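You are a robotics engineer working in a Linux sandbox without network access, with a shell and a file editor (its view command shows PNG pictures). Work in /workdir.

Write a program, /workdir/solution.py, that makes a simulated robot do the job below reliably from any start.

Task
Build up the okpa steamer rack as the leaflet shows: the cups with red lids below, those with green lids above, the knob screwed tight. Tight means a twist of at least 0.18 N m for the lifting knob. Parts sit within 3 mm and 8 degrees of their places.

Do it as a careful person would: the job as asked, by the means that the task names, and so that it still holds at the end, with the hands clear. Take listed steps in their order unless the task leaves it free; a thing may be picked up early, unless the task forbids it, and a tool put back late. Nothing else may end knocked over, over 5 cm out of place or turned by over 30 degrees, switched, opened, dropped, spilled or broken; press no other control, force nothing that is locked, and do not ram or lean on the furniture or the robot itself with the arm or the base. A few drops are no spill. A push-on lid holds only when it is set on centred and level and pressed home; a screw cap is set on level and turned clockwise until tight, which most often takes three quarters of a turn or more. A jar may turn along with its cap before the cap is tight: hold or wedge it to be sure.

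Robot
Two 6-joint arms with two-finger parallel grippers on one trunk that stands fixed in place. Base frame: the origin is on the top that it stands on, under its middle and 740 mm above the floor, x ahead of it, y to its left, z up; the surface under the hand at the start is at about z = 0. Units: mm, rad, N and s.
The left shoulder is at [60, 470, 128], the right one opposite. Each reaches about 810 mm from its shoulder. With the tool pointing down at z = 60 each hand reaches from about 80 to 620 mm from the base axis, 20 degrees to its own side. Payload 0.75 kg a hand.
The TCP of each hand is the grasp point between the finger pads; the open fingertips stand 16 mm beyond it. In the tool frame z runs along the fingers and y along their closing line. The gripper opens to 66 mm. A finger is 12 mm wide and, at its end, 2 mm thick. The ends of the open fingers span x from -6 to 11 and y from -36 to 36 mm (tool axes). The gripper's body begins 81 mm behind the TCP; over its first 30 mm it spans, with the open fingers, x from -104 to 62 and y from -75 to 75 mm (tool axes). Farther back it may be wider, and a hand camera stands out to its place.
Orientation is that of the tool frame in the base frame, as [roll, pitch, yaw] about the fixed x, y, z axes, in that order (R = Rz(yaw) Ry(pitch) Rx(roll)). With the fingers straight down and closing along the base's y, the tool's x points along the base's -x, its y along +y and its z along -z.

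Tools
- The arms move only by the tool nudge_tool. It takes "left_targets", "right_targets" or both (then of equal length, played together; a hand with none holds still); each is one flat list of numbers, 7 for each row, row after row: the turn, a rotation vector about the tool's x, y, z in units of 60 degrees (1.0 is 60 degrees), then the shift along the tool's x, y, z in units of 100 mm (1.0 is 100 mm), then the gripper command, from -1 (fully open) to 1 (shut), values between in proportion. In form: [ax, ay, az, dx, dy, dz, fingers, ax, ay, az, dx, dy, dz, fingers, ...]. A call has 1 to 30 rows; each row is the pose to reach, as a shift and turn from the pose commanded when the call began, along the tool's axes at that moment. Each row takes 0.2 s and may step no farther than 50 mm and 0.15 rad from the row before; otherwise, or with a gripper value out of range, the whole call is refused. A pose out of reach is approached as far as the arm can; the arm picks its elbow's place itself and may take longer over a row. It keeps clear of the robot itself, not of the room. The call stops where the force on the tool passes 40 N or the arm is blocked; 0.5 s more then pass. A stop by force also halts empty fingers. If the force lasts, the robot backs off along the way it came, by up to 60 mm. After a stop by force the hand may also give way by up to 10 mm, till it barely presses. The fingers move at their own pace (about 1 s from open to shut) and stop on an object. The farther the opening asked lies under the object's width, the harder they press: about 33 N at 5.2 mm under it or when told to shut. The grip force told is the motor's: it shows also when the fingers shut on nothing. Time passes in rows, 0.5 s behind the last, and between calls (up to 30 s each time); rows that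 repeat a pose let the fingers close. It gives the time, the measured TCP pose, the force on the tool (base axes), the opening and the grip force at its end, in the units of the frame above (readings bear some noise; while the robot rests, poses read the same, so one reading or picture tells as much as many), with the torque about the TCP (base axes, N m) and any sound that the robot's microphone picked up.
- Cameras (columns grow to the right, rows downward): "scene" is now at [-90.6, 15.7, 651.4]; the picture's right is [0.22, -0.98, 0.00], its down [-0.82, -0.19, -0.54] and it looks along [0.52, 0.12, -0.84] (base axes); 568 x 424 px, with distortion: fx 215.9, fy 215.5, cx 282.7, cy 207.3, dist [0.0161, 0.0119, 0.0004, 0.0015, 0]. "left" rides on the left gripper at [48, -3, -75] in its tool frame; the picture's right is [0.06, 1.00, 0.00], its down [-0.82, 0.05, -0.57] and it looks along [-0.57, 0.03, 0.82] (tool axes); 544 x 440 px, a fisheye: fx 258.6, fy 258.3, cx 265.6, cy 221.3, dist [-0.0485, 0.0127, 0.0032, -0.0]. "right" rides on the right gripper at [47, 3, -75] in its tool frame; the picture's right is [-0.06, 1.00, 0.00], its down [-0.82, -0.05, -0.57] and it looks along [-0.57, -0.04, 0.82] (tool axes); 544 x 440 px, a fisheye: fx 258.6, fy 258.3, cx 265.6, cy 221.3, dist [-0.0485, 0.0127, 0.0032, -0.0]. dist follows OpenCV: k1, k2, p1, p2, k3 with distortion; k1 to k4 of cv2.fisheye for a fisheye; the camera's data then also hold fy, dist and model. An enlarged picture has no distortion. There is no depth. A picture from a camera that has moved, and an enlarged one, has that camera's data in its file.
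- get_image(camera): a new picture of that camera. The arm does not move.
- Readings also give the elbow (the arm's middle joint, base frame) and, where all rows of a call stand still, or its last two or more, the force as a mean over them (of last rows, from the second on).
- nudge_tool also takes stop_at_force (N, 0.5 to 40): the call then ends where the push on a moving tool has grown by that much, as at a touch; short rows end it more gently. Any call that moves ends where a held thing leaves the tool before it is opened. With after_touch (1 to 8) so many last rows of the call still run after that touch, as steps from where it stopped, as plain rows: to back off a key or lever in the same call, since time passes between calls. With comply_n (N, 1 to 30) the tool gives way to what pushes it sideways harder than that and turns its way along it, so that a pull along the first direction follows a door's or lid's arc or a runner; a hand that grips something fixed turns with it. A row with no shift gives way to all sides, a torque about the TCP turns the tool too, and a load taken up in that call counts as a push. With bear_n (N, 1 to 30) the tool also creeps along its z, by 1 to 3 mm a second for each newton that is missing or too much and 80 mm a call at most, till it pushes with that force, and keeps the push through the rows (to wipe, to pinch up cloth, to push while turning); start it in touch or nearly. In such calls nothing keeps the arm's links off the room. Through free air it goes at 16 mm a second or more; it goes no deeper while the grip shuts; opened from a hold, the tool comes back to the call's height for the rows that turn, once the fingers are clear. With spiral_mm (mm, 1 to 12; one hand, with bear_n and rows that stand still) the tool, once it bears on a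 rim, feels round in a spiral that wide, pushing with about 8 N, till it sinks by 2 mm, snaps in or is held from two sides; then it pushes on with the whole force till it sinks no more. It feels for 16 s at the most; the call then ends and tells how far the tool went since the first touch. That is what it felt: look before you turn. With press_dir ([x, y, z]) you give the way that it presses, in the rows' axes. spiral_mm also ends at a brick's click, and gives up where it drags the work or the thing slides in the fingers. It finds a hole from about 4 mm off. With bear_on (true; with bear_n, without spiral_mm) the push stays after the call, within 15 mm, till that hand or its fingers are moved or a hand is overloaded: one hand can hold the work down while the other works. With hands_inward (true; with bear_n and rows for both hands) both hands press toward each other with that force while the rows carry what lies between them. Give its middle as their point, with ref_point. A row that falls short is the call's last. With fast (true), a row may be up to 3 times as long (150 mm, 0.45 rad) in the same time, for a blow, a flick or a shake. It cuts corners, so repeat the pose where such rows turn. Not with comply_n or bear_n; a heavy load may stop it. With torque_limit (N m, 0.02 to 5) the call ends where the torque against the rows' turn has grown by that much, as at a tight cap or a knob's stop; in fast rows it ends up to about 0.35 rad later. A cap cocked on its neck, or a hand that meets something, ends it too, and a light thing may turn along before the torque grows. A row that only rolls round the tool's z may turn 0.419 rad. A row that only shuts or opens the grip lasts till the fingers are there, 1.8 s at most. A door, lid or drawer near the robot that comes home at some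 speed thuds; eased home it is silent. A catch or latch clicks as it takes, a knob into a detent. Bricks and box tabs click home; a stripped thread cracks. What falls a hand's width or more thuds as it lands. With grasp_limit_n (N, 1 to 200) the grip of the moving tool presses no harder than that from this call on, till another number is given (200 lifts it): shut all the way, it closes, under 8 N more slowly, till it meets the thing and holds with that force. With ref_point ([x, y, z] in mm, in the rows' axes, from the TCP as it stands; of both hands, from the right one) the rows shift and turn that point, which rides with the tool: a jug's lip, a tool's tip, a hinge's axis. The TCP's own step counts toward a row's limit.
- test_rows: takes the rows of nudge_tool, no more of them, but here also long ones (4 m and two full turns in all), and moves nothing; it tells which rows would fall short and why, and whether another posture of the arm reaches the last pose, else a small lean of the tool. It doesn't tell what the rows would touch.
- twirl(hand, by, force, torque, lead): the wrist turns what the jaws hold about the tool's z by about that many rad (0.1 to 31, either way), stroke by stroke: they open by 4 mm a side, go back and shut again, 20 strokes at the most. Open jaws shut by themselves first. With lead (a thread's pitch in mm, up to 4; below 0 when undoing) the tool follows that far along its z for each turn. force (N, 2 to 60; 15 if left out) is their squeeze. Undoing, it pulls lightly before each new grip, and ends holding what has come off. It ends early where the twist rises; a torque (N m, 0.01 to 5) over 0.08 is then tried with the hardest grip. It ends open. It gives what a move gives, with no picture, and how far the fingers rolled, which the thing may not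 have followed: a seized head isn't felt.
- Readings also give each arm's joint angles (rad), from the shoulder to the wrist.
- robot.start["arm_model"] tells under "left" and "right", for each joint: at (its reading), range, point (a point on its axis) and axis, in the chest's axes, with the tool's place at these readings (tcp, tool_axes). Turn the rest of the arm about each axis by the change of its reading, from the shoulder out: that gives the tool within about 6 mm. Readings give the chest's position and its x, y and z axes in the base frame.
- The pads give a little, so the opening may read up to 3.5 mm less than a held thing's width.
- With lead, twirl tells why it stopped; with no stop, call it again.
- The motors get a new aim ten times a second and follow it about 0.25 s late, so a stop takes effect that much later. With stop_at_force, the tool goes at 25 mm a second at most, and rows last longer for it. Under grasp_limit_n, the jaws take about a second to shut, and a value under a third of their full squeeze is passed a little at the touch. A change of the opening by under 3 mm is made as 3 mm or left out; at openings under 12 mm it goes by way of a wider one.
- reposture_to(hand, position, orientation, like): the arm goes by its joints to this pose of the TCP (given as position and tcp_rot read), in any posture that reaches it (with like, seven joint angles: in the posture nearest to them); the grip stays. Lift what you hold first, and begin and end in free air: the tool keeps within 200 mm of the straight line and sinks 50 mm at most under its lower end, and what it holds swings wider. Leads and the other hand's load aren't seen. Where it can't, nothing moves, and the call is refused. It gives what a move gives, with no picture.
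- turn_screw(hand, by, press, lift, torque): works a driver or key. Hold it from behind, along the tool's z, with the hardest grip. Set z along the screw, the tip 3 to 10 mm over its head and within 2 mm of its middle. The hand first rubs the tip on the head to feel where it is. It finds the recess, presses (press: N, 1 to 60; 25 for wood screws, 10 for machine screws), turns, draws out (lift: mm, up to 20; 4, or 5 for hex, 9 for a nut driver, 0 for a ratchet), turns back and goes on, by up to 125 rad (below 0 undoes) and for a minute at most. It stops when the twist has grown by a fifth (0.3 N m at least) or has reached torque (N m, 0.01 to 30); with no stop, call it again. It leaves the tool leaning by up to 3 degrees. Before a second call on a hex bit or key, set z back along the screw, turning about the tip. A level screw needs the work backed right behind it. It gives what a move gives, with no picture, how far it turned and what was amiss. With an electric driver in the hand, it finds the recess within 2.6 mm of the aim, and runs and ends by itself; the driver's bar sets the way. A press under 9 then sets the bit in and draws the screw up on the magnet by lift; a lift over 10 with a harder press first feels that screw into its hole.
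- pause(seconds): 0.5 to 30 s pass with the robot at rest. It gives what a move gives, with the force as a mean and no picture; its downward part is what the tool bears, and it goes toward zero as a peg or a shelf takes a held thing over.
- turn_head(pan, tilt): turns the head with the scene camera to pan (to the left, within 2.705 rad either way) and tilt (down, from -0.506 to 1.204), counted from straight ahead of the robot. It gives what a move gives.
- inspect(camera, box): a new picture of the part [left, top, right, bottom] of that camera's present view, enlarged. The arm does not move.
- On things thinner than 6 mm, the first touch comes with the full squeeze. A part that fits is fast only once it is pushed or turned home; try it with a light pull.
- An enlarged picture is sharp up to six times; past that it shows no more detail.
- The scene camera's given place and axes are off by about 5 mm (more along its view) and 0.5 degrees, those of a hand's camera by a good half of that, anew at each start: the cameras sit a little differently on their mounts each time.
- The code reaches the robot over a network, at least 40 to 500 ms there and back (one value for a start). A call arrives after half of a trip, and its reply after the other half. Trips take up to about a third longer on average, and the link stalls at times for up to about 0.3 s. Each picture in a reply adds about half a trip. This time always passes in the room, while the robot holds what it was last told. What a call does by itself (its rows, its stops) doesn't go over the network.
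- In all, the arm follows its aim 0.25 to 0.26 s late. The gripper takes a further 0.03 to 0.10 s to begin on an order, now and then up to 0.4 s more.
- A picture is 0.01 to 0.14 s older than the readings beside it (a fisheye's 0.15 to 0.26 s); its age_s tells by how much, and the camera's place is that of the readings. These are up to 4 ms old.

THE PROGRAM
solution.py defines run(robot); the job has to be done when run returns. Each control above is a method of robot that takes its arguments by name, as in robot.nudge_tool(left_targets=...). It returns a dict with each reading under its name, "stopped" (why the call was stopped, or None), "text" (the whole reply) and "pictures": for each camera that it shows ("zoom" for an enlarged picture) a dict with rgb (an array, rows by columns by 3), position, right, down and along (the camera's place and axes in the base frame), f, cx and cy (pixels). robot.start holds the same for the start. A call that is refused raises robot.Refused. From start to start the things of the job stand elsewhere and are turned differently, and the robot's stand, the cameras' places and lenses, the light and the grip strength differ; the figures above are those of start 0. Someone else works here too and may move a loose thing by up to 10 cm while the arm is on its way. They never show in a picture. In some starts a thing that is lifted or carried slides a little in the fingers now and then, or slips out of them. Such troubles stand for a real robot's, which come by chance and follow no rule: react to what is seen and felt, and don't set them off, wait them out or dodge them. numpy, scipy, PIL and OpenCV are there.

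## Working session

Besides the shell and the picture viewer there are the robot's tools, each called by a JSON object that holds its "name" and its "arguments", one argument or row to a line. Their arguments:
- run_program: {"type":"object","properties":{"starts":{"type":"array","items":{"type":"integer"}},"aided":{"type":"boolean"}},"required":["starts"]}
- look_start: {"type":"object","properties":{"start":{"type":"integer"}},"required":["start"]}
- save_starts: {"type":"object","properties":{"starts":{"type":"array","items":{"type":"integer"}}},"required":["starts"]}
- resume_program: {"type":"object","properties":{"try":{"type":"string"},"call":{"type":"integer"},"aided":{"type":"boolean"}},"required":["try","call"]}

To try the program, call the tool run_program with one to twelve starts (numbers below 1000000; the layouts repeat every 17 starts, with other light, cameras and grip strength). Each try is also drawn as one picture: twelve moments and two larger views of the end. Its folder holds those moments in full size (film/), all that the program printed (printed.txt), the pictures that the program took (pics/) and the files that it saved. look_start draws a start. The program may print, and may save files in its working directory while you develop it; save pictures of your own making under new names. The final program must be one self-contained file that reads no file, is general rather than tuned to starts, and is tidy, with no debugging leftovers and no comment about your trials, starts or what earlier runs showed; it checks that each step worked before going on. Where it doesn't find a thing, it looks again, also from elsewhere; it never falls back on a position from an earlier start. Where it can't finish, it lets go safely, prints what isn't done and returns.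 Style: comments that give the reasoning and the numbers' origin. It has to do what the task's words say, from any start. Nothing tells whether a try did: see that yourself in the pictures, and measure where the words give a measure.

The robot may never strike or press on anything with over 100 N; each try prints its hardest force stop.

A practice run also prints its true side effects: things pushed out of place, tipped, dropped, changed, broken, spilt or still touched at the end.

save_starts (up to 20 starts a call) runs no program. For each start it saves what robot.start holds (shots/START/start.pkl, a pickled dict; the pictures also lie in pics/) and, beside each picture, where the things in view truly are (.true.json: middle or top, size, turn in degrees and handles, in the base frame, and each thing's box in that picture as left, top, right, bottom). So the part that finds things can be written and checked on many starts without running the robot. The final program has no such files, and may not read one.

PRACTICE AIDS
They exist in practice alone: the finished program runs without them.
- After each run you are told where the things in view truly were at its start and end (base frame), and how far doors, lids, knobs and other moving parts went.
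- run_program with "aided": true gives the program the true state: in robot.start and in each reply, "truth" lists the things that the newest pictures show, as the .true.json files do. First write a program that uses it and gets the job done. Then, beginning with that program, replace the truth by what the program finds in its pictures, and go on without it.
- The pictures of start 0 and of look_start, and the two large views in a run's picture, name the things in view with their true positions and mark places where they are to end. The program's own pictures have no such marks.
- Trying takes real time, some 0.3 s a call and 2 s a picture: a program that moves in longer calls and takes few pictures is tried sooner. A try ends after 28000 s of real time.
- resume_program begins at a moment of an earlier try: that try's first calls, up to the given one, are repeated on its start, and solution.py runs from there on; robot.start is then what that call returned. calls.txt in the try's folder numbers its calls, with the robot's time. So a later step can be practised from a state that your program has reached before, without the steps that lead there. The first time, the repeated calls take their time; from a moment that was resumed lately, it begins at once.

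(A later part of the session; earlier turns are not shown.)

```bash
cd /workdir && awk '/TAKE knob/{f=1} f' runs/036_start120/say.txt | cut -c1-200 | head -150
```

```text
[554] TAKE knob right cost 4.4 at [[ 398.  -155.8    4.5] | tilt -0.03,-0.29 hd -95.1] lean 45 t 691 real 1410 cpu 153
[558] look r drift [ 1.6 -0.6 -0.5] [-0.  -0.1  0. ] | knob 0.93 by [-1.7  0.2  2.1] [ 0. -0. -0.]
[561] look r drift [ 1.  -0.2 -0.8] [ 0.  -0.1  0. ] | knob 0.92 by [-0.1 -0.   0.1] [-0.   0.1  0. ]
[565] trim 3 [ 4.5 -5.1] [-1.8 -0.9  1.2] -> [ 0.2 -1. ] [-0.2  1.   1.2]
[569] look r drift [ 0.4  0.5 -0.2] [-0.  0.  0.] | load 0.85 by [ 2.4 -0.3  2.1] [-0.8 -0.2  0.8]
[569] width 34.2
[573] look r drift [ 0.4 -0.  -0. ] [-0.2 -0.1 -0.1] | stand 0.96 by [-0.2 -0.1  0.1] [-0.   0.1 -0. ] hd 8.6 askew 0.2 true  | load 0.92 by [ 0.2  0.  -0.5] [0.1 0.3 0.1]
[575] dip 7 -> 4.2 [[ -0.3  -1.2 188.6] | tilt 0.94,3.19 hd 58.6] [2.1, 2.4, 2.1]
[577] look r drift [-0.   0.2  0.2] [-0.1 -0.1  0. ] | stand 0.95 by [ 0.1 -0.  -0. ] [ 0. -0. -0.] hd 8.6 askew 0.2 true  | load 0.88 by [-0.3  0.3 -0.1] [ 0.   0.1 -0. ]
[579] trim 2 [-1.5 -2.8] [-0.9 -1.2  1.4] -> [-0.4 -0.4] [-0.2 -0.4  0.3]
[581] look r drift [-0.2  0.4 -0.1] [-0.2 -0.1 -0.1] | stand 0.95 by [-0.  0.  0.] [ 0. -0. -0.] hd 8.6 askew 0.2 true  | load 0.88 by [0.1 0.2 0.3] [0.1 0.  0.1]
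[582] dip 8 -> -3.1 [[  1.4   0.4 190.2] | tilt 1.71,2.31 hd 59.9] [-2.0, -2.8, 0.7]
[584] look r drift [-0.1  0.4 -0.3] [-0.2 -0.  -0.1] | stand 0.94 by [ 0. -0. -0.] [ 0. -0. -0.] hd 8.6 askew 0.3 true  | load 0.88 by [ 0.1 -0.1  0.2] [ 0.1 -0.1  0. ]
[586] trim 2 [-0.2 -1.4] [-0.2 -0.4  0.1] -> [ 0.3 -0.4] [ 0.1 -0.5  0.1]
[587] dip 8 -> 0.7 [[  2.    2.  187.5] | tilt 1.34,1.69 hd 59.8] [-2.9, -2.5, 0.3]
[589] look r drift [ 0.5 -0.2  0.2] [-0.1 -0.2 -0.1] | stand 0.94 by [-0.  0.  0.] [-0.  0.  0.] hd 8.6 askew 0.3 true  | load 0.91 by [ 0.1 -0.5 -0.8] [ 0.2 -0.  -0. ]
[594] trim 5 [-2.   0.5] [ 0.3 -0.4  3.3] -> [0.7 1. ] [-0.   0.3  1.2]
[595] dip 8 -> -0.3 [[  3.4   2.3 188.1] | tilt 2.40,2.03 hd 61.9] [-1.5, -1.4, -0.6]
[597] look r drift [-0.3  0.5  0. ] [-0.2 -0.1 -0.1] | stand 0.94 by [ 0.1  0.  -0. ] [ 0. -0. -0.] hd 8.6 askew 0.2 true  | load 0.87 by [-0.3  0.6  0.5] [0.1 0.  0. ]
[602] trim 5 [4.2 0.7] [-0.1  0.5 -4.9] -> [-0.1  0.8] [ 0.1 -1.2 -1.1]
[603] dip 8 -> 1.4 [[  0.8   2.4 184.3] | tilt 0.50,1.70 hd 58.4] [-4.3, -5.7, -2.6]
[605] look r drift [0.1 0.2 0.4] [-0.1 -0.1 -0.1] | stand 0.94 by [ 0.  0. -0.] [ 0.  0. -0.] hd 8.6 askew 0.2 true  | load 0.88 by [-0.1 -0.3 -0.3] [ 0.1 -0.   0. ]
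[610] trim 5 [-1.1 -0.5] [ 0.3 -1.1  4.7] -> [ 1.1 -2.3] [-0.8 -0.5  2.1]
[611] dip 8 -> -0.3 [[  4.2  -0.5 189.2] | tilt 1.56,3.00 hd 61.2] [3.0, 3.0, 2.0]
[613] look r drift [ 0.2  0.3 -0.7] [-0.2 -0.2 -0.1] | stand 0.94 by [0. 0. 0.] [ 0. -0.  0.] hd 8.6 askew 0.2 true  | load 0.86 by [ 0.8 -0.1  0.7] [ 0.1  0.1 -0. ]
[618] trim 5 [2.4 0.2] [-0.9 -0.4 -4.1] -> [-0.6 -1. ] [-0.7 -1.4 -1.6]
[619] dip 8 -> -1.5 [[  2.7  -3.5 189.1] | tilt 0.36,3.40 hd 58.7] [1.9, 2.0, 1.5]
[621] look r drift [ 0.6 -0.1 -0. ] [-0.2 -0.1 -0.1] | stand 0.95 by [-0.1 -0.   0.1] [-0. -0.  0.] hd 8.6 askew 0.3 true  | load 0.88 by [-0.2 -0.4 -0.6] [0.1 0.1 0.1]
[621] PRINT Looking again: the knob does not go onto the rod.
[633] SEEN missing [] sightings [7, 7] s(342,75,78) k(310,-472,251 t46)
[637] look r drift [ 0.4 -0.2 -0.2] [-0.2 -0.1 -0.1] | stand 0.96 by [-0.2 -0.1  0.2] [0.  0.1 0. ] hd 8.6 askew 0.3 true  | load 0.91 by [ 0.2  0.1 -0.1] [ 0.1 -0.   0.1]
[639] dip 7 -> -0.7 [[ -1.1  -0.3 194.2] | tilt 1.40,3.45 hd 58.6] [1.6, 0.4, 2.0]
[641] look r drift [ 0.3  0.2 -0. ] [-0.1 -0.1 -0.2] | stand 0.95 by [ 0.2  0.  -0.1] [ 0. -0.  0.] hd 8.6 askew 0.3 true  | load 0.90 by [-0.3  0.1 -0. ] [ 0.2 -0.1  0.1]
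[643] trim 2 [-2.9 -2.6] [-1.1 -1.1  1.6] -> [-0.  -0.7] [-0.7 -0.7  0.1]
[645] look r drift [0.5 0.5 0.3] [-0.1 -0.1 -0.1] | stand 0.95 by [-0.1 -0.   0.1] [-0.  0. -0.] hd 8.6 askew 0.3 true  | load 0.91 by [-0.4 -0.3  0.1] [ 0.1 -0.   0.1]
[650] trim 5 [-0.3 -1.1] [-0.7 -0.6  0.3] -> [-1.5 -0.7] [-0.7 -0.   0.2]
[652] look r drift [ 0.1 -0.1  0. ] [-0.1 -0.1 -0.1] | stand 0.94 by [ 0.   0.  -0.1] [ 0. -0. -0.] hd 8.6 askew 0.3 true  | load 0.91 by [ 0.4  0.5 -0.1] [0.1 0.  0.1]
[656] trim 4 [-1.  -0.3] [-0.7 -0.   0.3] -> [-0.6  0.3] [-0.4  0.2 -0.1]
[657] dip 8 -> 0.8 [[  1.3   2.3 189.8] | tilt 2.36,2.40 hd 60.3] [-0.5, -2.6, -0.3]
[659] look r drift [0.3 0.2 0.3] [-0.1 -0.1 -0.2] | stand 0.94 by [ 0. -0.  0.] [-0. -0. -0.] hd 8.6 askew 0.3 true  | load 0.90 by [-0.3 -0.2 -0.1] [ 0.1 -0.1  0.1]
[660] dip 8 -> -0.3 [[  0.6   1.8 190.4] | tilt 2.45,2.65 hd 60.1] [2.7, 1.6, 1.9]
[662] look r drift [ 0.2  0.3 -0.2] [-0.2 -0.1 -0.1] | stand 0.94 by [0. 0. 0.] [ 0. -0. -0.] hd 8.6 askew 0.3 true  | load 0.89 by [0.3 0.1 0.4] [0.1 0.  0.1]
[665] trim 3 [-2.4 -0.2] [-0.6  0.3  3.1] -> [-0.4 -0.6] [-0.4  0.5  1.6]
[666] dip 8 -> 0.0 [[  2.7   1.5 194.1] | tilt 3.00,2.70 hd 61.6] [-1.0, -1.8, 0.5]
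[668] look r drift [ 0.2  0.5 -0.3] [-0.2 -0.1 -0.1] | stand 0.95 by [ 0.   0.1 -0.1] [0. 0. 0.] hd 8.6 askew 0.3 true  | load 0.89 by [-0.1 -0.1  0.3] [0.1 0.1 0.1]
[673] trim 5 [ 2.7 -0.3] [-0.3  0.7 -4.4] -> [-0.5  0.8] [ 0.4 -1.6 -0.9]
[674] dip 8 -> -0.6 [[  0.8   1.6 192.2] | tilt 0.70,2.47 hd 58.1] [3.0, 3.5, 3.2]
[676] look r drift [ 0.2  0.2 -0.1] [-0.1 -0.1 -0.2] | stand 0.95 by [ 0.  0. -0.] [ 0. -0.  0.] hd 8.6 askew 0.3 true  | load 0.93 by [-0.1  0.1 -0.3] [ 0.1 -0.1  0.2]
[681] trim 5 [-1.4 -1.9] [-0.  -1.6  5.1] -> [-2.6  2. ] [-0.2  0.2  1.8]
[682] dip 8 -> 2.5 [[ -1.3   6.3 189.6] | tilt 2.99,2.21 hd 61.4] [1.2, 3.0, 2.5]
[684] look r drift [0.2 0.  0.4] [-0.  -0.1 -0.1] | stand 0.94 by [-0. -0. -0.] [-0.  0. -0.] hd 8.6 askew 0.3 true  | load 0.93 by [-0.2 -0.1 -0.4] [ 0.1 -0.   0.1]
[689] trim 5 [-3.5  5.9] [-0.3  0.9 -4.3] -> [2.5 0.3] [-0.5 -2.1 -2. ]
[690] dip 8 -> -0.2 [[  5.    0.4 191.2] | tilt 0.25,2.81 hd 59.1] [-3.3, -4.2, -0.6]
[692] look r drift [-0.   0.3  0.6] [-0.1 -0.1 -0.1] | stand 0.94 by [-0.  -0.   0.1] [ 0. -0.  0.] hd 8.6 askew 0.3 true  | load 0.86 by [-0.3  0.2 -0.1] [ 0.1 -0.   0.1]
[692] PRINT Looking again: the knob does not go onto the rod.
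[704] SEEN missing [] sightings [7, 7] s(342,75,78) k(309,-470,252 t45)
[708] look r drift [ 0.9  0.6 -0. ] [-0. -0.  0.] | load 0.90 by [ 0.5 -1.   0.4] [-0.1 -0.3  0.1]
[715] look r drift [ 2.5 -1.5 -2.3] [-0.1 -0.2 -0. ] | knob 0.95 by [-3.3  8.9 -0. ] [0. 0. 0.]
[715] TAKE knob right cost 4.5 at [[ 394.8 -146.9    4.4] | tilt -0.02,-0.33 hd -93.0] lean 45 t 890 real 1834 cpu 193
[719] look r drift [ 1.7 -0.6 -0.1] [-0.  -0.1  0. ] | knob 0.95 by [-1.3  0.6  1.7] [0. 0. 0.]
[722] look r drift [ 1.5 -0.2 -0.9] [-0.  -0.1  0. ] | knob 0.91 by [-0.1 -0.   0.1] [-0.  0.  0.]
[726] trim 3 [ 3.5 -6.5] [-1.8 -0.9  1.4] -> [-0.2 -0.4] [0.8 1.5 0.9]
[730] look r drift [ 0.4  0.6 -0.2] [-0. -0.  0.] | load 0.88 by [ 1.9 -0.3  2.2] [-0.8 -0.3  0.9]
[730] width 35.0
[734] look r drift [0.3 0.2 0.2] [-0.1 -0.1 -0.1] | stand 0.96 by [-0.2 -0.1  0.1] [0.  0.1 0. ] hd 8.6 askew 0.3 true  | load 0.91 by [-0.1  0.1 -0.4] [ 0.  -0.   0.2]
[736] dip 7 -> 1.0 [[ -0.7  -2.4 180.5] | tilt 0.42,2.63 hd 73.4] [-1.0, -1.4, 0.3]
[738] look r drift [0.4 0.1 0.7] [ 0.  -0.2 -0.2] | stand 0.94 by [ 0.2  0.  -0. ] [ 0. -0. -0.] hd 8.6 askew 0.3 true  | load 0.85 by [-0.2 -0.1 -0.5] [ 0.2 -0.1  0.1]
[743] trim 5 [-1.9 -3.2] [-1.  -1.2  1.7] -> [ 0.6 -1.4] [-0.6 -0.8  0.5]
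[745] look r drift [ 0.4  0.2 -0.5] [-0.1 -0.1 -0.2] | stand 0.94 by [-0.   0.  -0.1] [ 0. -0. -0.] hd 8.6 askew 0.3 true  | load 0.81 by [0.8 0.1 0.7] [ 0.1 -0.   0.2]
[748] trim 3 [ 0.6 -1.3] [-0.7 -0.8  0.6] -> [-0.3  0.5] [-0.3  0.1  0.3]
[750] look r drift [-0.   0.2  0.3] [-0.  -0.1 -0.1] | stand 0.94 by [-0.1 -0.1  0. ] [-0.  0. -0.] hd 8.6 askew 0.3 true  | load 0.86 by [-0.6  0.4 -0.4] [ 0.1 -0.1  0.1]
[751] dip 8 -> -0.1 [[  1.5   1.4 175.9] | tilt 1.06,1.32 hd 74.8] [-5.2, -6.3, -2.6]
[753] look r drift [-0.1  0.3  0. ] [-0.1 -0.1 -0.1] | stand 0.95 by [-0.   0.   0.1] [ 0. -0. -0.] hd 8.6 askew 0.3 true  | load 0.85 by [0.1 0.1 0.3] [0.  0.1 0. ]
[756] trim 3 [0.7 0.6] [-0.1 -0.1  0.3] -> [0.3 0.3] [-0.3  0.1  0.4]
[757] dip 8 -> 0.6 [[  0.9   1.6 173.8] | tilt 1.23,1.11 hd 74.7] [-0.2, -2.0, -2.1]
[759] look r drift [-0.  -0.  -0.6] [-0.1 -0.1 -0. ] | stand 0.94 by [ 0.1  0.2 -0.1] [0. 0. 0.] hd 8.6 askew 0.3 true  | load 0.85 by [0.7 0.1 0.2] [0. 0. 0.]
[764] trim 5 [-1.2  1.2] [-0.1  0.2  3.4] -> [-3.2  3.2] [-0.5  0.9  1.9]
[765] dip 8 -> 1.2 [[ -1.6   4.5 172.8] | tilt 2.02,1.27 hd 76.1] [-2.7, -3.3, -0.8]
[767] look r drift [ 0.2 -0.   0.4] [-0.  -0.1 -0.1] | stand 0.95 by [-0.1 -0.1  0. ] [-0. -0. -0.] hd 8.6 askew 0.3 true  | load 0.89 by [-0.6 -0.2 -0.8] [ 0.1 -0.1  0.1]
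[772] trim 5 [-1.1  3.8] [-0.5  1.  -4. ] -> [ 0.4 -0.2] [-0.9 -1.1 -2. ]
[773] dip 8 -> 0.4 [[  0.3   0.1 176.4] | tilt 0.29,2.32 hd 74.1] [2.9, 3.5, 1.7]
[775] look r drift [ 0.1  0.  -0.7] [-0.1 -0.1 -0.1] | stand 0.94 by [ 0. -0.  0.] [-0. -0. -0.] hd 8.6 askew 0.3 true  | load 0.86 by [0.7 0.1 0.6] [ 0.1 -0.   0.1]
[780] trim 5 [-0.5 -1.8] [-1.1 -1.1  4. ] -> [ 1.1 -2.9] [-1.5 -0.6  1.6]
[781] dip 8 -> -1.9 [[  1.2  -2.5 182.8] | tilt 1.38,3.54 hd 76.5] [-4.1, -5.1, -2.2]
[783] look r drift [ 0.1  0.3 -0.1] [-0.1 -0.1 -0.1] | stand 0.94 by [0.  0.1 0. ] [0. 0. 0.] hd 8.6 askew 0.3 true  | load 0.81 by [-0.6 -0.  -0.2] [0.2 0.  0. ]
[788] trim 5 [ 0.3 -1.8] [-1.8 -0.3 -4.3] -> [-0.6  0.6] [-0.6 -1.9 -1.8]
[789] dip 8 -> 0.5 [[  1.7   0.4 178.6] | tilt -0.62,2.03 hd 73.9] [1.6, 1.6, 2.0]
[791] look r drift [ 0.   0.3 -0.2] [ 0.  -0.1 -0.1] | stand 0.94 by [ 0.1 -0.  -0.1] [-0. -0.  0.] hd 8.6 askew 0.3 true  | load 0.84 by [0.1 0.  0.2] [ 0.2 -0.1  0.1]
[791] PRINT Looking again: the knob does not go onto the rod.
[803] SEEN missing [] sightings [7, 7] s(342,75,78) k(310,-469,247 t44)
[807] look r drift [ 0.4  0.2 -0.3] [-0.1 -0.  -0.1] | stand 0.96 by [-0.1 -0.1  0.1] [ 0.   0.1 -0. ] hd 8.6 askew 0.3 true  | load 0.94 by [ 0.1 -0.3  0.1] [0.  0.1 0.1]
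[809] dip 7 -> 1.4 [[ -1.2   0.  192.7] | tilt 1.34,3.51 hd 58.3] [0.7, 2.0, 1.4]
[811] look r drift [ 0.8 -0.  -0.4] [-0.1 -0.  -0.2] | stand 0.96 by [0. 0. 0.] [ 0. -0.  0.] hd 8.6 askew 0.3 true  | load 0.94 by [ 0.2 -0.5 -0. ] [0.1 0.  0.2]
[813] trim 2 [-3.4 -1.9] [-1.  -0.9  1.9] -> [0.4 0.1] [-0.2 -0.9  0.5]
[815] look r drift [ 0.6 -0.2  0.2] [-0.  -0.  -0.1] | stand 0.94 by [ 0.   0.  -0.1] [-0. -0.  0.] hd 8.6 askew 0.3 true  | load 0.97 by [-0.3  0.2 -0.6] [ 0.  -0.   0.1]
[816] dip 8 -> 0.3 [[  1.8   2.8 189.3] | tilt 1.18,2.27 hd 59.4] [-1.7, -3.0, -0.3]
[818] look r drift [0.5 0.2 0.2] [-0.   0.  -0.1] | stand 0.94 by [-0. -0.  0.] [ 0. -0. -0.] hd 8.6 askew 0.3 true  | load 0.97 by [-0.2  0.1  0.2] [ 0.  -0.   0.1]
[819] dip 8 -> 0.1 [[  2.    2.5 189.2] | tilt 1.01,2.30 hd 59.3] [-3.6, -5.5, -2.3]
[821] look r drift [ 0.7  0.2 -0.1] [-0.  -0.1 -0.1] | stand 0.95 by [-0.  0. -0.] [-0.  0.  0.] hd 8.6 askew 0.3 true  | load 0.97 by [ 0.2 -0.2  0.2] [ 0.1 -0.  -0. ]
[826] trim 5 [-1.6  0.5] [-0.1 -0.7  3.8] -> [-2.5  1. ] [-0.1  0.4  1.9]
[827] dip 8 -> 0.6 [[  0.6   3.8 189.1] | tilt 2.42,2.00 hd 61.3] [-1.8, -0.1, 0.4]
[829] look r drift [ 0.6  0.4 -0.5] [-0.  -0.1 -0.1] | stand 0.95 by [-0. -0.  0.] [ 0.  0. -0.] hd 8.6 askew 0.3 true  | load 0.93 by [0.2 0.1 0.4] [ 0.1 -0.   0.1]
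[834] trim 5 [0.7 1.8] [ 0.1  0.7 -4.1] -> [-1.1 -0.8] [-1.  -1.9 -0.2]
[835] dip 8 -> -1.2 [[ -0.9   0.  190.1] | tilt 0.33,3.53 hd 57.3] [-0.9, -2.8, -0.7]
[837] look r drift [ 0.2  0.2 -0.7] [-0.1  0.  -0.1] | stand 0.95 by [ 0.   0.1 -0. ] [0. 0. 0.] hd 8.6 askew 0.3 true  | load 0.97 by [0.3 0.4 0.1] [0.  0.  0.1]
[842] trim 5 [-2.2 -3.1] [-1.  -1.9  5.8] -> [-1.8  1.7] [0.3 1.2 2. ]
[843] dip 8 -> 0.7 [[  0.4   5.6 183.9] | tilt 2.51,1.16 hd 61.3] [1.7, 1.7, 1.9]
[845] look r drift [1.  0.1 0.1] [-0.  -0.1 -0.1] | stand 0.95 by [ 0. -0. -0.] [-0. -0. -0.] hd 8.6 askew 0.3 true  | load 0.97 by [-0.5 -0.7 -0.5] [ 0.2 -0.   0. ]
[850] trim 5 [-1.8  5.3] [ 0.5  1.1 -4.2] -> [0.7 0.1] [-0.8 -1.3 -2.2]
[851] dip 8 -> -1.3 [[  1.6  -0.8 188.9] | tilt 0.94,3.19 hd 59.2] [-2.3, -4.0, -1.0]
[853] look r drift [ 0.2  0.1 -0.4] [-0.1 -0.  -0.1] | stand 0.94 by [-0.1 -0.   0. ] [-0.  0.  0.] hd 8.6 askew 0.3 true  | load 0.95 by [0.4 0.7 0.2] [ 0.1 -0.   0.1]
[853] PRINT Looking again: the knob does not go onto the rod.
[865] SEEN missing [] sightings [7, 7] s(342,75,78) k(309,-469,250 t44)
[869] look r drift [-0.1  0.1 -0.6] [-0.  0.  0.] | load 0.90 by [0.  0.3 0.2] [-0.1 -0.3  0.1]
[876] look r drift [ 1.8 -1.  -1.7] [-0.1 -0.1 -0. ] | knob 0.99 by [-1.8  5.5  0.5] [ 0. -0. -0.]
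[876] TAKE knob right cost 5.1 at [[ 393.  -141.4    4.9] | tilt -0.02,-0.34 hd -93.7] lean 45 t 1088 real 2252 cpu 234
[880] look r drift [ 0.8 -0.7 -0.9] [-0.1 -0.1  0. ] | knob 1.00 by [-1.1  0.4  1.5] [-0. -0. -0.]
[883] look r drift [-0.9  0.6 -1.9] [-0.   0.1 -0. ] | knob 0.96 by [-0. -0.  0.] [ 0.1 -0.  -0. ]
[889] trim 5 [ 4.8 -6. ] [-1.8 -1.   1.4] -> [6.  3.3] [0.2 0.1 1. ]
[893] look r drift [ 0.2  0.  -0.6] [-0.  0.  0.] | load 1.00 by [-0.6  0.6 -3.8] [ 0.2 -0.1 -0.1]
[893] width 33.8
[897] look r drift [ 0.3 -0.   0.7] [-0.  -0.3 -0.1] | stand 0.95 by [ 0.   0.  -0.1] [0. 0. 0.] hd 8.6 askew 0.2 true  | load 0.90 by [-0.8 -0.2 -1. ] [ 0.4  0.2 -0.2]
[899] dip 7 -> 1.4 [[ -2.   -0.8 190.7] | tilt 1.13,3.37 hd 28.4] [1.3, -0.1, 1.6]
[901] look r drift [0.2 0.1 0.6] [-0.  -0.3 -0.2] | stand 0.94 by [-0. -0.  0.] [-0.  0. -0.] hd 8.6 askew 0.2 true  | load 0.91 by [-0.   0.1 -0.1] [ 0.2 -0.1 -0. ]
[906] trim 5 [-3.6 -2.7] [-1.2 -1.   1.7] -> [1.4 1.5] [ 0.1 -1.  -0.1]
[908] look r drift [ 0.4  0.1 -0.7] [-0.1 -0.1 -0.2] | stand 0.94 by [-0.  -0.   0.1] [ 0. -0. -0.] hd 8.6 askew 0.3 true  | load 0.87 by [ 1.  -0.2  1. ] [0.1 0.  0.3]
[913] trim 5 [1.2 1.5] [ 0.  -1.1  0.1] -> [-1.  -3.3] [-1.2 -0.8  0.2]
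[915] look r drift [-0.1  0.2 -0.7] [-0.1 -0.2 -0.2] | stand 0.94 by [ 0.1  0.  -0.1] [ 0. -0. -0.] hd 8.6 askew 0.2 true  | load 0.87 by [-0.1  0.4  0.3] [0.2 0.1 0. ]
[917] trim 2 [-0.6 -3.5] [-1.1 -0.7  0.3] -> [-0.5  0.1] [-0.3 -0.6  0.2]
[918] dip 8 -> 0.9 [[  0.3   2.7 186.3] | tilt 1.40,2.22 hd 29.8] [3.2, 3.5, 2.6]
[920] look r drift [0.  0.5 0.1] [ 0.  -0.2 -0.2] | stand 0.94 by [-0. -0.  0.] [-0.  0. -0.] hd 8.6 askew 0.2 true  | load 0.89 by [-0.8 -0.  -0.2] [ 0.2 -0.   0. ]
[923] trim 3 [-1.5  0.6] [-0.3 -0.4  0.4] -> [-0.4  0.4] [-0.2 -0.2  0.1]
[924] dip 8 -> -0.7 [[  0.3   1.1 186.3] | tilt 2.04,2.33 hd 30.0] [-4.2, -3.6, -1.3]
[926] look r drift [-0.2  0.2 -0.2] [-0.1 -0.1 -0.2] | stand 0.94 by [ 0.  0. -0.] [ 0. -0.  0.] hd 8.6 askew 0.2 true  | load 0.86 by [0.3 0.2 0. ] [0.1 0.  0.1]
[931] trim 5 [-2.3 -0.4] [-0.5  0.2  3.1] -> [0.2 0.4] [-0.8  0.6  1.2]
[932] dip 8 -> 0.8 [[  4.    2.7 184.2] | tilt 2.23,2.03 hd 31.9] [-5.8, -6.0, -2.6]
[934] look r drift [-0.1  0.5 -0.1] [-0.  -0.2 -0.1] | stand 0.94 by [ 0. -0.  0.] [-0. -0. -0.] hd 8.6 askew 0.2 true  | load 0.82 by [-0.2 -0.2  0.1] [ 0.2 -0.2  0. ]
[939] trim 5 [4.2 1.8] [-0.6  0.6 -4.9] -> [-1.7 -0.9] [-0.6 -0.3 -1.4]
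[940] dip 8 -> -0.8 [[ -3.2  -0.3 185.3] | tilt 2.03,2.62 hd 28.5] [-0.7, -0.9, 0.5]
[942] look r drift [-0.3  0.4 -0.2] [-0.1 -0.1 -0.1] | stand 0.94 by [-0. -0. -0.] [ 0.  0. -0.] hd 8.6 askew 0.3 true  | load 0.87 by [0.1 0.3 0.1] [-0.   0.1  0.2]
[947] trim 5 [-3.7 -3.5] [-0.8  0.   4.5] -> [-1.3  2.3] [-0.2  0.1  2.2]
[948] dip 8 -> 1.7 [[  1.5   6.3 179.6] | tilt 1.14,1.22 hd 30.7] [0.7, 0.5, 1.1]
[950] look r drift [-0.2  0.5  0. ] [-0.  -0.1 -0.1] | stand 0.95 by [-0.   0.1 -0. ] [ 0. -0.  0.] hd 8.6 askew 0.3 true  | load 0.87 by [-0.2 -0.1 -0.2] [ 0.  -0.   0.1]
[955] trim 5 [-0.7  6.6] [ 0.3 -0.3 -3.6] -> [-2.4 -0.2] [-0.9 -1.  -1.3]
[956] dip 8 -> -0.2 [[ -2.9  -0.6 182.5] | tilt 0.97,2.67 hd 27.9] [-4.2, -5.5, -2.3]
[958] look r drift [-0.1  0.2 -0.4] [-0.1 -0.1 -0.1] | stand 0.94 by [ 0.1 -0.  -0. ] [-0. -0. -0.] hd 8.6 askew 0.3 true  | load 0.83 by [ 0.5 -0.1  0.2] [0.  0.  0.1]
[958] PRINT Looking again: the knob does not go onto the rod.
[970] SEEN missing [] sightings [7, 7] s(342,75,78) k(312,-468,254 t45)
[974] look r drift [ 0.7  0.5 -0. ] [-0.  -0.1 -0.2] | stand 0.96 by [-0.  -0.   0.1] [0. 0. 0.] hd 8.6 askew 0.3 true  | load 0.97 by [-0.5 -0.7 -0. ] [ 0.1 -0.1  0.2]
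[976] dip 7 -> 0.1 [[ -2.1  -1.5 183.9] | tilt 0.61,3.00 hd 13.6] [-2.0, -1.1, -0.4]
```

```bash
cd /workdir && awk '/^\[97[4-9]/{f=1} f' runs/036_start120/say.txt | cut -c1-200 | head -120 | grep -v "look r"; cat dev/rec.py | head -80
```

```text
[976] dip 7 -> 0.1 [[ -2.1  -1.5 183.9] | tilt 0.61,3.00 hd 13.6] [-2.0, -1.1, -0.4]
[980] trim 2 [-2.7 -2.4] [-1.2 -1.2  1.6] -> [-0.4 -0.4] [-0.6 -0.7  0.2]
[987] trim 5 [-0.5 -0.8] [-0.7 -0.8  0.3] -> [-1.  -2.1] [-1.  -0.6  0.4]
[993] trim 4 [-0.6 -2.2] [-1.  -0.5  0.4] -> [ 0.1 -0.5] [-0.2 -0.1 -0.3]
[994] dip 8 -> -0.2 [[  1.1   0.9 180.4] | tilt 1.28,1.59 hd 15.4] [0.1, -0.1, 0.3]
[997] dip 8 -> 2.6 [[  2.5   1.7 176.8] | tilt 0.88,1.16 hd 15.6] [2.1, 2.9, 2.4]
[1002] trim 5 [1.5 1. ] [ 0.2 -0.2 -0.6] -> [1.9 0. ] [ 0.  -1.2  0.5]
[1003] dip 8 -> -0.1 [[  3.8   0.4 177.9] | tilt -0.32,1.59 hd 14.5] [-1.4, -2.2, 0.7]
[1009] trim 4 [ 0.2 -0.4] [ 0.  -1.6  3.6] -> [-0.1  0.2] [0.4 0.7 1.4]
[1010] dip 8 -> -0.8 [[  1.7   0.5 177.9] | tilt 1.96,1.08 hd 16.7] [-2.0, -3.6, -1.0]
[1017] trim 5 [ 3.2 -0.1] [ 0.2  0.7 -4.8] -> [-1.1 -0. ] [ 0.  -0.5 -1.8]
[1018] dip 8 -> 0.5 [[  0.    1.  175.6] | tilt 0.28,1.00 hd 13.9] [-1.8, -3.1, -0.4]
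[1025] trim 5 [-1.2 -1.3] [ 0.3 -0.6  4.1] -> [-0.2  0.8] [1.5 0.9 1.1]
[1026] dip 8 -> 6.1 [[  2.7   6.2 171.9] | tilt 1.39,-1.00 hd 17.1] [0.7, 2.5, 1.3]
[1031] trim 5 [1.8 3.7] [1.8 0.9 0.9] -> [-0.4 -1.3] [0.2 0.6 1.6]
[1032] dip 8 -> 0.7 [[ -0.9   3.2 175.1] | tilt 1.52,0.59 hd 16.6] [-3.0, -3.8, 0.1]
[1039] trim 5 [-1.3  2.9] [ 0.4  0.5 -4.6] -> [-0.4 -1.1] [-0.2 -1.2 -2.5]
[1040] dip 8 -> 0.7 [[  1.1  -1.  176.7] | tilt 0.13,1.36 hd 14.8] [-4.4, -4.6, -1.7]
[1042] PRINT Looking again: the knob does not go onto the rod.
[1055] SEEN missing [] sightings [7, 7] s(342,75,78) k(313,-469,254 t45)
[1066] TAKE knob right cost 5.5 at [[ 390.  -134.6    5. ] | tilt -0.03,-0.34 hd -94.8] lean 45 t 1326 real 2719 cpu 281
[1080] trim 5 [ 6.2 -4.5] [-1.5 -1.   1.8] -> [ 0.6 -1.3] [1.2 1.4 2.6]
[1084] width 33.4
[1090] dip 7 -> 2.5 [[ -2.9  -0.1 190.9] | tilt 0.82,3.90 hd 103.4] [-2.3, -3.6, 0.5]
[1097] trim 5 [-4.9 -2. ] [-0.2 -1.2  1.8] -> [-1.8 -1.2] [ 1.4 -1.6  1.5]
[1104] trim 5 [-1.8 -1.4] [ 1.6 -1.9  1.6] -> [ 0.1 -0.8] [ 2.5 -2.4  1.9]
[1111] trim 5 [-0.6 -0.7] [ 2.7 -2.5  2.1] -> [ 1.7 -1.4] [ 2.7 -3.8  3.5]
[1116] trim 5 [ 1.7 -1.4] [ 2.7 -3.8  3.5] -> [0.1 3.8] [ 4.9 -3.6  5.3]
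[1117] dip 8 -> 4.1 [[  4.9   9.1 193.3] | tilt -2.97,-1.35 hd 99.9] [-1.8, -4.9, -0.1]
[1122] trim 5 [0.1 3.8] [ 5.  -3.5  5.2] -> [ 0.1 -0.5] [ 4.3 -3.   4.7]
[1123] dip 8 -> 4.5 [[  2.5   3.6 187.8] | tilt -2.33,-1.00 hd 100.2] [0.0, -1.1, 1.3]
[1128] trim 5 [-0.8 -0.9] [ 4.  -2.8  4.9] -> [1.  3.6] [ 6.1 -3.8  6.3]
[1129] dip 8 -> 4.9 [[  4.9   9.  185.9] | tilt -3.61,-3.02 hd 98.7] [1.6, 1.3, 2.3]
[1134] trim 5 [0.2 3.7] [ 6.1 -3.6  6.4] -> [-1.2 -1.6] [ 6.1 -3.3  6.2]
[1135] dip 8 -> 4.0 [[  2.3   4.5 191.3] | tilt -3.07,-2.53 hd 98.8] [-1.7, -4.9, -0.3]
[1140] trim 5 [-1.5 -1.5] [ 6.  -3.3  6.3] -> [-1.  -0.7] [ 6.9 -3.9  7.2]
[1141] dip 8 -> 4.1 [[  3.8   4.5 191.9] | tilt -3.67,-3.16 hd 98.1] [-2.0, -6.7, -1.2]
[1146] trim 5 [-0.5 -1.9] [ 6.8 -3.7  7.1] -> [-1.1 -0.4] [ 7.6 -4.   8.8]
[1147] dip 8 -> 7.0 [[  3.6   6.7 191.8] | tilt -4.24,-4.14 hd 96.6] [-3.1, -9.1, -2.6]
[1152] trim 5 [-1.3 -0.4] [ 8.  -3.9  8.6] -> [0.5 2.9] [ 9.3 -5.3 10.3]
[1153] dip 8 -> 7.5 [[  8.5  10.7 193.5] | tilt -6.07,-5.00 hd 94.9] [-2.3, -9.1, -2.7]
[1158] trim 5 [1.8 3.2] [ 9.5 -5.4 10.4] -> [-0.9 -0.5] [ 8.7 -4.2 10.3]
[1159] dip 8 -> 8.5 [[  3.8   6.2 185.2] | tilt -4.90,-5.40 hd 95.0] [-3.3, -11.3, -3.5]
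[1164] trim 5 [-1.  -0.7] [ 8.8 -4.  10.3] -> [-0.5 -1.5] [ 8.9 -3.9 10.3]
[1165] dip 8 -> 8.3 [[  4.    4.  175.6] | tilt -5.31,-6.13 hd 95.0] [0.5, 0.1, 2.1]
[1170] trim 5 [-0.2 -2. ] [ 8.7 -4.  10.3] -> [ 2.3 -2.9] [ 8.5 -4.7 10.5]
[1171] dip 8 -> 10.1 [[  7.3   2.  162. ] | tilt -6.73,-6.86 hd 94.9] [-1.5, -4.4, 0.4]
[1176] trim 5 [ 2.9 -2.3] [ 8.5 -5.  10.6] -> [-3.4  2.7] [ 9.  -4.1 12. ]
[1177] dip 8 -> -0.2 [[  0.2   7.6 160.1] | tilt -5.66,-7.57 hd 93.3] [-3.1, -7.0, 5.1]
[1184] trim 5 [-4.8  2.5] [ 8.  -3.1 12.1] -> [ 5.4 -3.7] [ 8.5 -4.5  9.3]
[1185] dip 8 -> -0.5 [[  9.4   0.1 155.9] | tilt -6.18,-7.68 hd 96.2] [-0.5, -0.7, 10.9]
[1192] trim 5 [ 4.8 -4.3] [ 8.2 -3.8 12.3] -> [2.9 1.5] [ 9.4 -5.2 14.9]
[1193] dip 8 -> 2.1 [[  9.4   3.9 158.8] | tilt -7.65,-7.68 hd 93.7] [-4.2, -14.5, -1.1]
[1200] trim 5 [5.5 0.7] [ 8.9 -5.5  8.9] -> [0.5 3.6] [ 9.1 -4.1 11.1]
[1201] dip 8 -> -0.9 [[  4.4   8.2 160.2] | tilt -6.03,-8.01 hd 91.3] [-4.2, -11.0, 4.6]
[1208] trim 5 [-0.8  1.8] [ 9.2 -3.6 17.2] -> [-0.4 -0.2] [10.8 -3.2 14.5]
[1209] dip 8 -> -0.3 [[  4.1   6.2 160. ] | tilt -5.82,-9.30 hd 94.6] [-3.5, -10.5, 7.5]
[1216] trim 5 [-0.3  2. ] [10.1 -3.6  8.1] -> [-1.1 -2.2] [ 9.3 -4.9 11.4]
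[1217] dip 8 -> 9.1 [[  3.2   1.7 158.4] | tilt -6.99,-7.87 hd 90.9] [-3.7, -14.0, -0.2]
[1222] trim 5 [-1.5 -2. ] [ 9.3 -4.8 11.6] -> [-0.3 -0.8] [10.9 -4.5 13.4]
[1223] dip 8 -> 11.6 [[  4.    2.7 163.5] | tilt -6.93,-8.95 hd 89.2] [-4.9, -16.5, -5.7]
[1228] trim 5 [-0.9 -2.1] [10.8 -4.4 13.3] -> [ 1.5 -1.7] [10.4 -5.7 14.4]
[1229] dip 8 -> 5.1 [[  7.    1.8 157.7] | tilt -7.96,-8.73 hd 88.2] [-2.5, -8.4, 7.4]
[1234] trim 5 [ 1.5 -1.8] [10.4 -5.3 14.4] -> [ 0.9 -8. ] [11.  -6.6 17.6]
[1235] dip 8 -> 39.1 [[  8.5  -5.4 164.2] | tilt -9.60,-8.11 hd 85.3] [0.9, 4.2, 3.3]
[1237] PRINT Looking again: the right arm stopped short: out of reach.
[1250] SEEN missing [] sightings [7, 7] s(342,74,78) k(315,-472,244 t45)
[1256] dip 7 -> 9.4 [[  1.1   1.4 167.9] | tilt 0.65,0.70 hd 150.0] [-3.1, -5.4, -0.8]
[1261] trim 3 [0.5 1.2] [0.2 0.4 0.1] -> [-0.2 -0. ] [-0.2  0.1  0.5]
[1264] dip 8 -> 7.1 [[  0.7   0.8 160.9] | tilt 0.15,0.10 hd 149.4] [-4.0, -6.5, -1.1]
[1265] trim 1 [0.5 0.7] [0.  0.  0.6] -> [0.4 0.5] [0.  0.1 0.6]
[1266] dip 8 -> -0.8 [[ -1.1  -1.8 159.7] | tilt 0.33,0.55 hd 149.3] [-0.1, 0.0, 6.5]
[1273] trim 5 [-0.5 -1.7] [-0.4  0.3  0.7] -> [-0.  -0.3] [-0.2  0.2  0.4]
[1274] dip 8 -> 2.0 [[ -1.   -1.9 150.2] | tilt 0.13,-0.35 hd 149.7] [-7.9, -15.1, -0.2]
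[1279] ACCEPT? knob 0.68 [[-0.3  0.4 -0.4] | tilt 0.04,-0.03 hd 149.8]
[1284] look l drift [-0.2 -0.  -1. ] [-0.   0.1 -0.3] | stand 0.91 by [ 0.   0.  -0.1] [ 0.  0. -0.] hd 8.2 askew 0.2 true  | knob 0.77 [[ -0.4   0.4 149.9] | tilt 0.01,-0.01 hd 149.9]
[1287] look l drift [ 0.4  0.5 -0.8] [ 0.   0.1 -0.2] | stand 0.92 by [ 0.   0.  -0.1] [ 0.  0. -0.] hd 8.2 askew 0.2 true  | knob 0.87 [[ -0.5   0.6 149.6] | tilt 0.00,-0.01 hd 149.8]
[1291] trim 3 [ 2.  -0.4] [-0.1  0.1  0.3] -> [-0.5  0.2] [0.4 1.1 0.1]
[1295] roll 4.6 went 4.59 {'torque_limit': 0.12} False [[347.1  71.6 164.8] | tilt 1.29,-0.41 hd -8.1] 35.0 [1.6, -3.8, 5.9] []
[1299] roll 4.6 went 4.59 {'torque_limit': 0.12} False [[345.2  72.  162.4] | tilt 0.97,-0.15 hd -8.8] 33.8 [-1.7, 3.4, 0.1] []
[1303] roll 4.6 went 4.59 {'torque_limit': 0.12} False [[345.7  71.3 161.4] | tilt 1.03,-0.24 hd -8.8] 33.8 [-3.0, 3.0, 1.2] []
[1307] roll 4.6 went 4.58 {'torque_limit': 0.12} False [[343.9  71.4 161.9] | tilt 0.68,0.07 hd -8.3] 35.0 [-2.1, 2.1, 1.7] []
[1311] roll 4.6 went 4.59 {'torque_limit': 0.12} False [[345.5  71.5 161.3] | tilt 0.90,-0.05 hd -8.8] 35.0 [-6.0, 7.8, -1.9] []
[1315] roll 4.6 went 4.59 {'torque_limit': 0.12} False [[346.1  71.4 161. ] | tilt 1.00,0.01 hd -8.8] 33.4 [-0.3, 1.8, -0.5] []
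[1319] roll 4.6 went 4.59 {'torque_limit': 0.12} False [[344.   71.9 159.3] | tilt 0.61,0.37 hd -8.8] 35.0 [-1.9, 2.2, -0.2] []
[1323] roll 4.6 went 4.59 {'torque_limit': 0.12} False [[346.   71.5 158.9] | tilt 0.87,0.20 hd -8.8] 35.3 [1.1, -1.0, -0.1] []
[1327] roll 4.6 went 1.35 {'torque_limit': 0.12} True [[345.   71.6 159.9] | tilt 0.65,0.12 hd 176.8] 33.8 [1.3, -1.0, 1.4] []
[1329] look l drift [ 0.   0.6 -1.4] [-0.1 -0.1 -0.4] | stand 0.97 by [ 2.8 -2.2 -0.1] [ 0.   0.  -0.2] hd 8.0 askew -0.0 true  | knob 0.93 [[ -0.3   0.1 144.2] | tilt 0.01,-0.00 hd 149.6]
[1332] roll 0.7 went 0.13 {'torque_limit': 0.35} True [[345.   71.6 159.9] | tilt 0.65,0.12 hd 169.7] 33.4 [-3.6, 6.5, -1.2] []
[1338] PRINT The rack is built and its knob is tight.
[1338] PRINT real 3721 cpu 321
# ---- development only: recorder, checkpoints, overlays
import pickle, time, os, io
LOG=[]
SAY=[]
def say(*a):
    SAY.append('[%d] '%len(LOG)+' '.join(map(str,a)))
    if 'End' in globals(): print(SAY[-1])
def finish():
    pickle.dump(LOG,open('log.pkl','wb')); open('say.txt','w').write('\n'.join(SAY)+'\n')
class Recorder:
    def __init__(s,robot): s.r=robot; s.start=robot.start; s.Refused=robot.Refused; s.truth=robot.start.get('truth'); pickle.dump(dict(robot.start,pictures={k:{a:b for a,b in p.items() if a!='rgb'} for k,p in robot.start['pictures'].items()}),open('start.pkl','wb'))
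    def __getattr__(s,name):
        f=getattr(s.r,name)
        def call(**kw):
            r=f(**kw); small=dict(r); small['pictures']={k:{a:b for a,b in p.items() if a!='rgb'} for k,p in r.get('pictures',{}).items()}
            LOG.append((name,kw,small))
            if r.get('truth'): s.truth=r['truth']
            if r.get('sound'): say('SOUND',r['sound'])
            if r.get('stopped') and 'torque grew' not in r['stopped']: say('STOP',name,r['stopped'])
            return r
        return call
_blocks=FINGER+[b for _,b in BODY]
class _P(pickle.Pickler):
    def persistent_id(s,o):
        if isinstance(o,Recorder): return 'robot'
        if isinstance(o,Shape):
            for k,v in SHAPES.items():
                if v is o: return k
        if isinstance(o,type) and o.__name__ in('Job','Room','Arm','Thing','View','Block'): return 'class '+o.__name__
class _U(pickle.Unpickler):
    def persistent_load(s,i): return s.robot if i=='robot' else globals().get('_'+i[6:],globals()[i[6:]]) if i.startswith('class ') else SHAPES[i]
def checkpoint(job,tag=''):
    with open('cp_%03d%s.pkl'%(len(LOG),tag),'wb') as f: _P(f).dump(job)
def restore(path,robot):
    u=_U(open(path,'rb')); u.robot=robot; return u.load()
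_fit=fit; LAST={}
def fit(views,things,freedoms,others=(),span=8):
    LAST.update(views=views,things=things,others=others); return _fit(views,things,freedoms,others,span)
_look=Room.look
def look(self,arm,part=None,*a,**k):
    r0=self.rack[0].pose; p0=part.pose if part else None; g0=arm.grip
    d=_look(self,arm,part,*a,**k)
    ims=[overlay(v,self.rack*k.get('rack',0)+([part] if part else []),LAST['others'],1) for v in LAST['views']]
    H=max(i.shape[0] for i in ims); savepic('look_%03d.jpg'%len(LOG),np.hstack([np.pad(i,((0,H-i.shape[0]),(0,0),(0,0))) for i in ims]))
    if VERBOSE:
        g=gap(arm.tool(),inv(d)@arm.tool()); o='look %s drift %s %s'%(arm.name[0],g[:3].round(1),(g[3:]/DEG).round(1))
        if k.get('rack'): g=gap(r0,self.rack[0].pose); o+=' | stand %.2f by %s %s'%(sum(t.support*t.shown for t in self.rack)/sum(t.shown for t in self.rack),g[:3].round(1),(g[3:]/DEG).round(1))
        if k.get('rack') and len(self.rack)>1: o+=' hd %.1f askew %.1f'%(np.degrees(wrap(heading(self.rack[0].pose),np.pi/2)),np.degrees(wrap(heading(inv(self.rack[0].pose)@self.top_plate().pose),np.pi/2)))+' true '+' '.join('%d'%((x['yaw']+45)%90-45) for x in self.robot.truth or [] if 'stand' in x['name'] or 'tier' in x['name'] and x['centre'][2] in(60,130))
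        if part and part is arm.load: g=gap(np.eye(4),inv(arm.grip)@g0); o+=' | load %.2f by %s %s'%(arm.load.support,g[:3].round(1),(g[3:]/DEG).round(1))
        elif part: g=gap(p0,part.pose); o+=' | %s %.2f by %s %s'%(part.kind,part.support,g[:3].round(1),(g[3:]/DEG).round(1))
        elif self.rack[-1].kind=='knob': o+=' | knob %.2f %s'%(self.rack[-1].support,P(inv(self.rack[0].pose)@self.rack[-1].pose))
        say(o)
    return d
Room.look=look
_follow=Arm.follow
def follow(self,path,*a,**k):
    _follow(self,path,*a,**k)
    if VERBOSE>1:
        g=gap(self.tool(path[-1]),self.tool()); say('move',self.name[0],len(path),'z %.1f'%self.tool()[2,3],'miss',g[:3].round(1),(g[3:]/DEG).round(1),'F',self.reply[self.name+'_ft_force'],'w',self.width,self.reply[self.name+'_grip_force'])
Arm.follow=follow
VERBOSE=1
def sounds():
    for i,(n,k,r) in enumerate(LOG):
        if r.get('sound') or r.get('sounds'): print('sound',i+1,r.get('sound') or r.get('sounds'))
_dip=Arm.dip
def dip(self,d):
    r=_dip(self,d)
    if VERBOSE and self.load: say('dip %.0f -> %.1f'%(d,r),P(inv(JOB[0].room.rack[0].pose)@self.load.pose),self.reply[self.name+'_ft_force'])
    return r
Arm.dip=dip
JOB=[]
_accept=Room.accept
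def accept(self,thing):
    if thing.kind==self.next_kind():
        off=min((inv(g)@thing.pose for g in self.places()),key=lambda m:norm(m[:3,3]))
        if norm(off[:3,3])<60: say('ACCEPT?',thing.kind,'%.2f'%thing.support,P(off))
    return _accept(self,thing)
Room.accept=accept
_trim=Arm.trim
def trim(self,goal,within):
```

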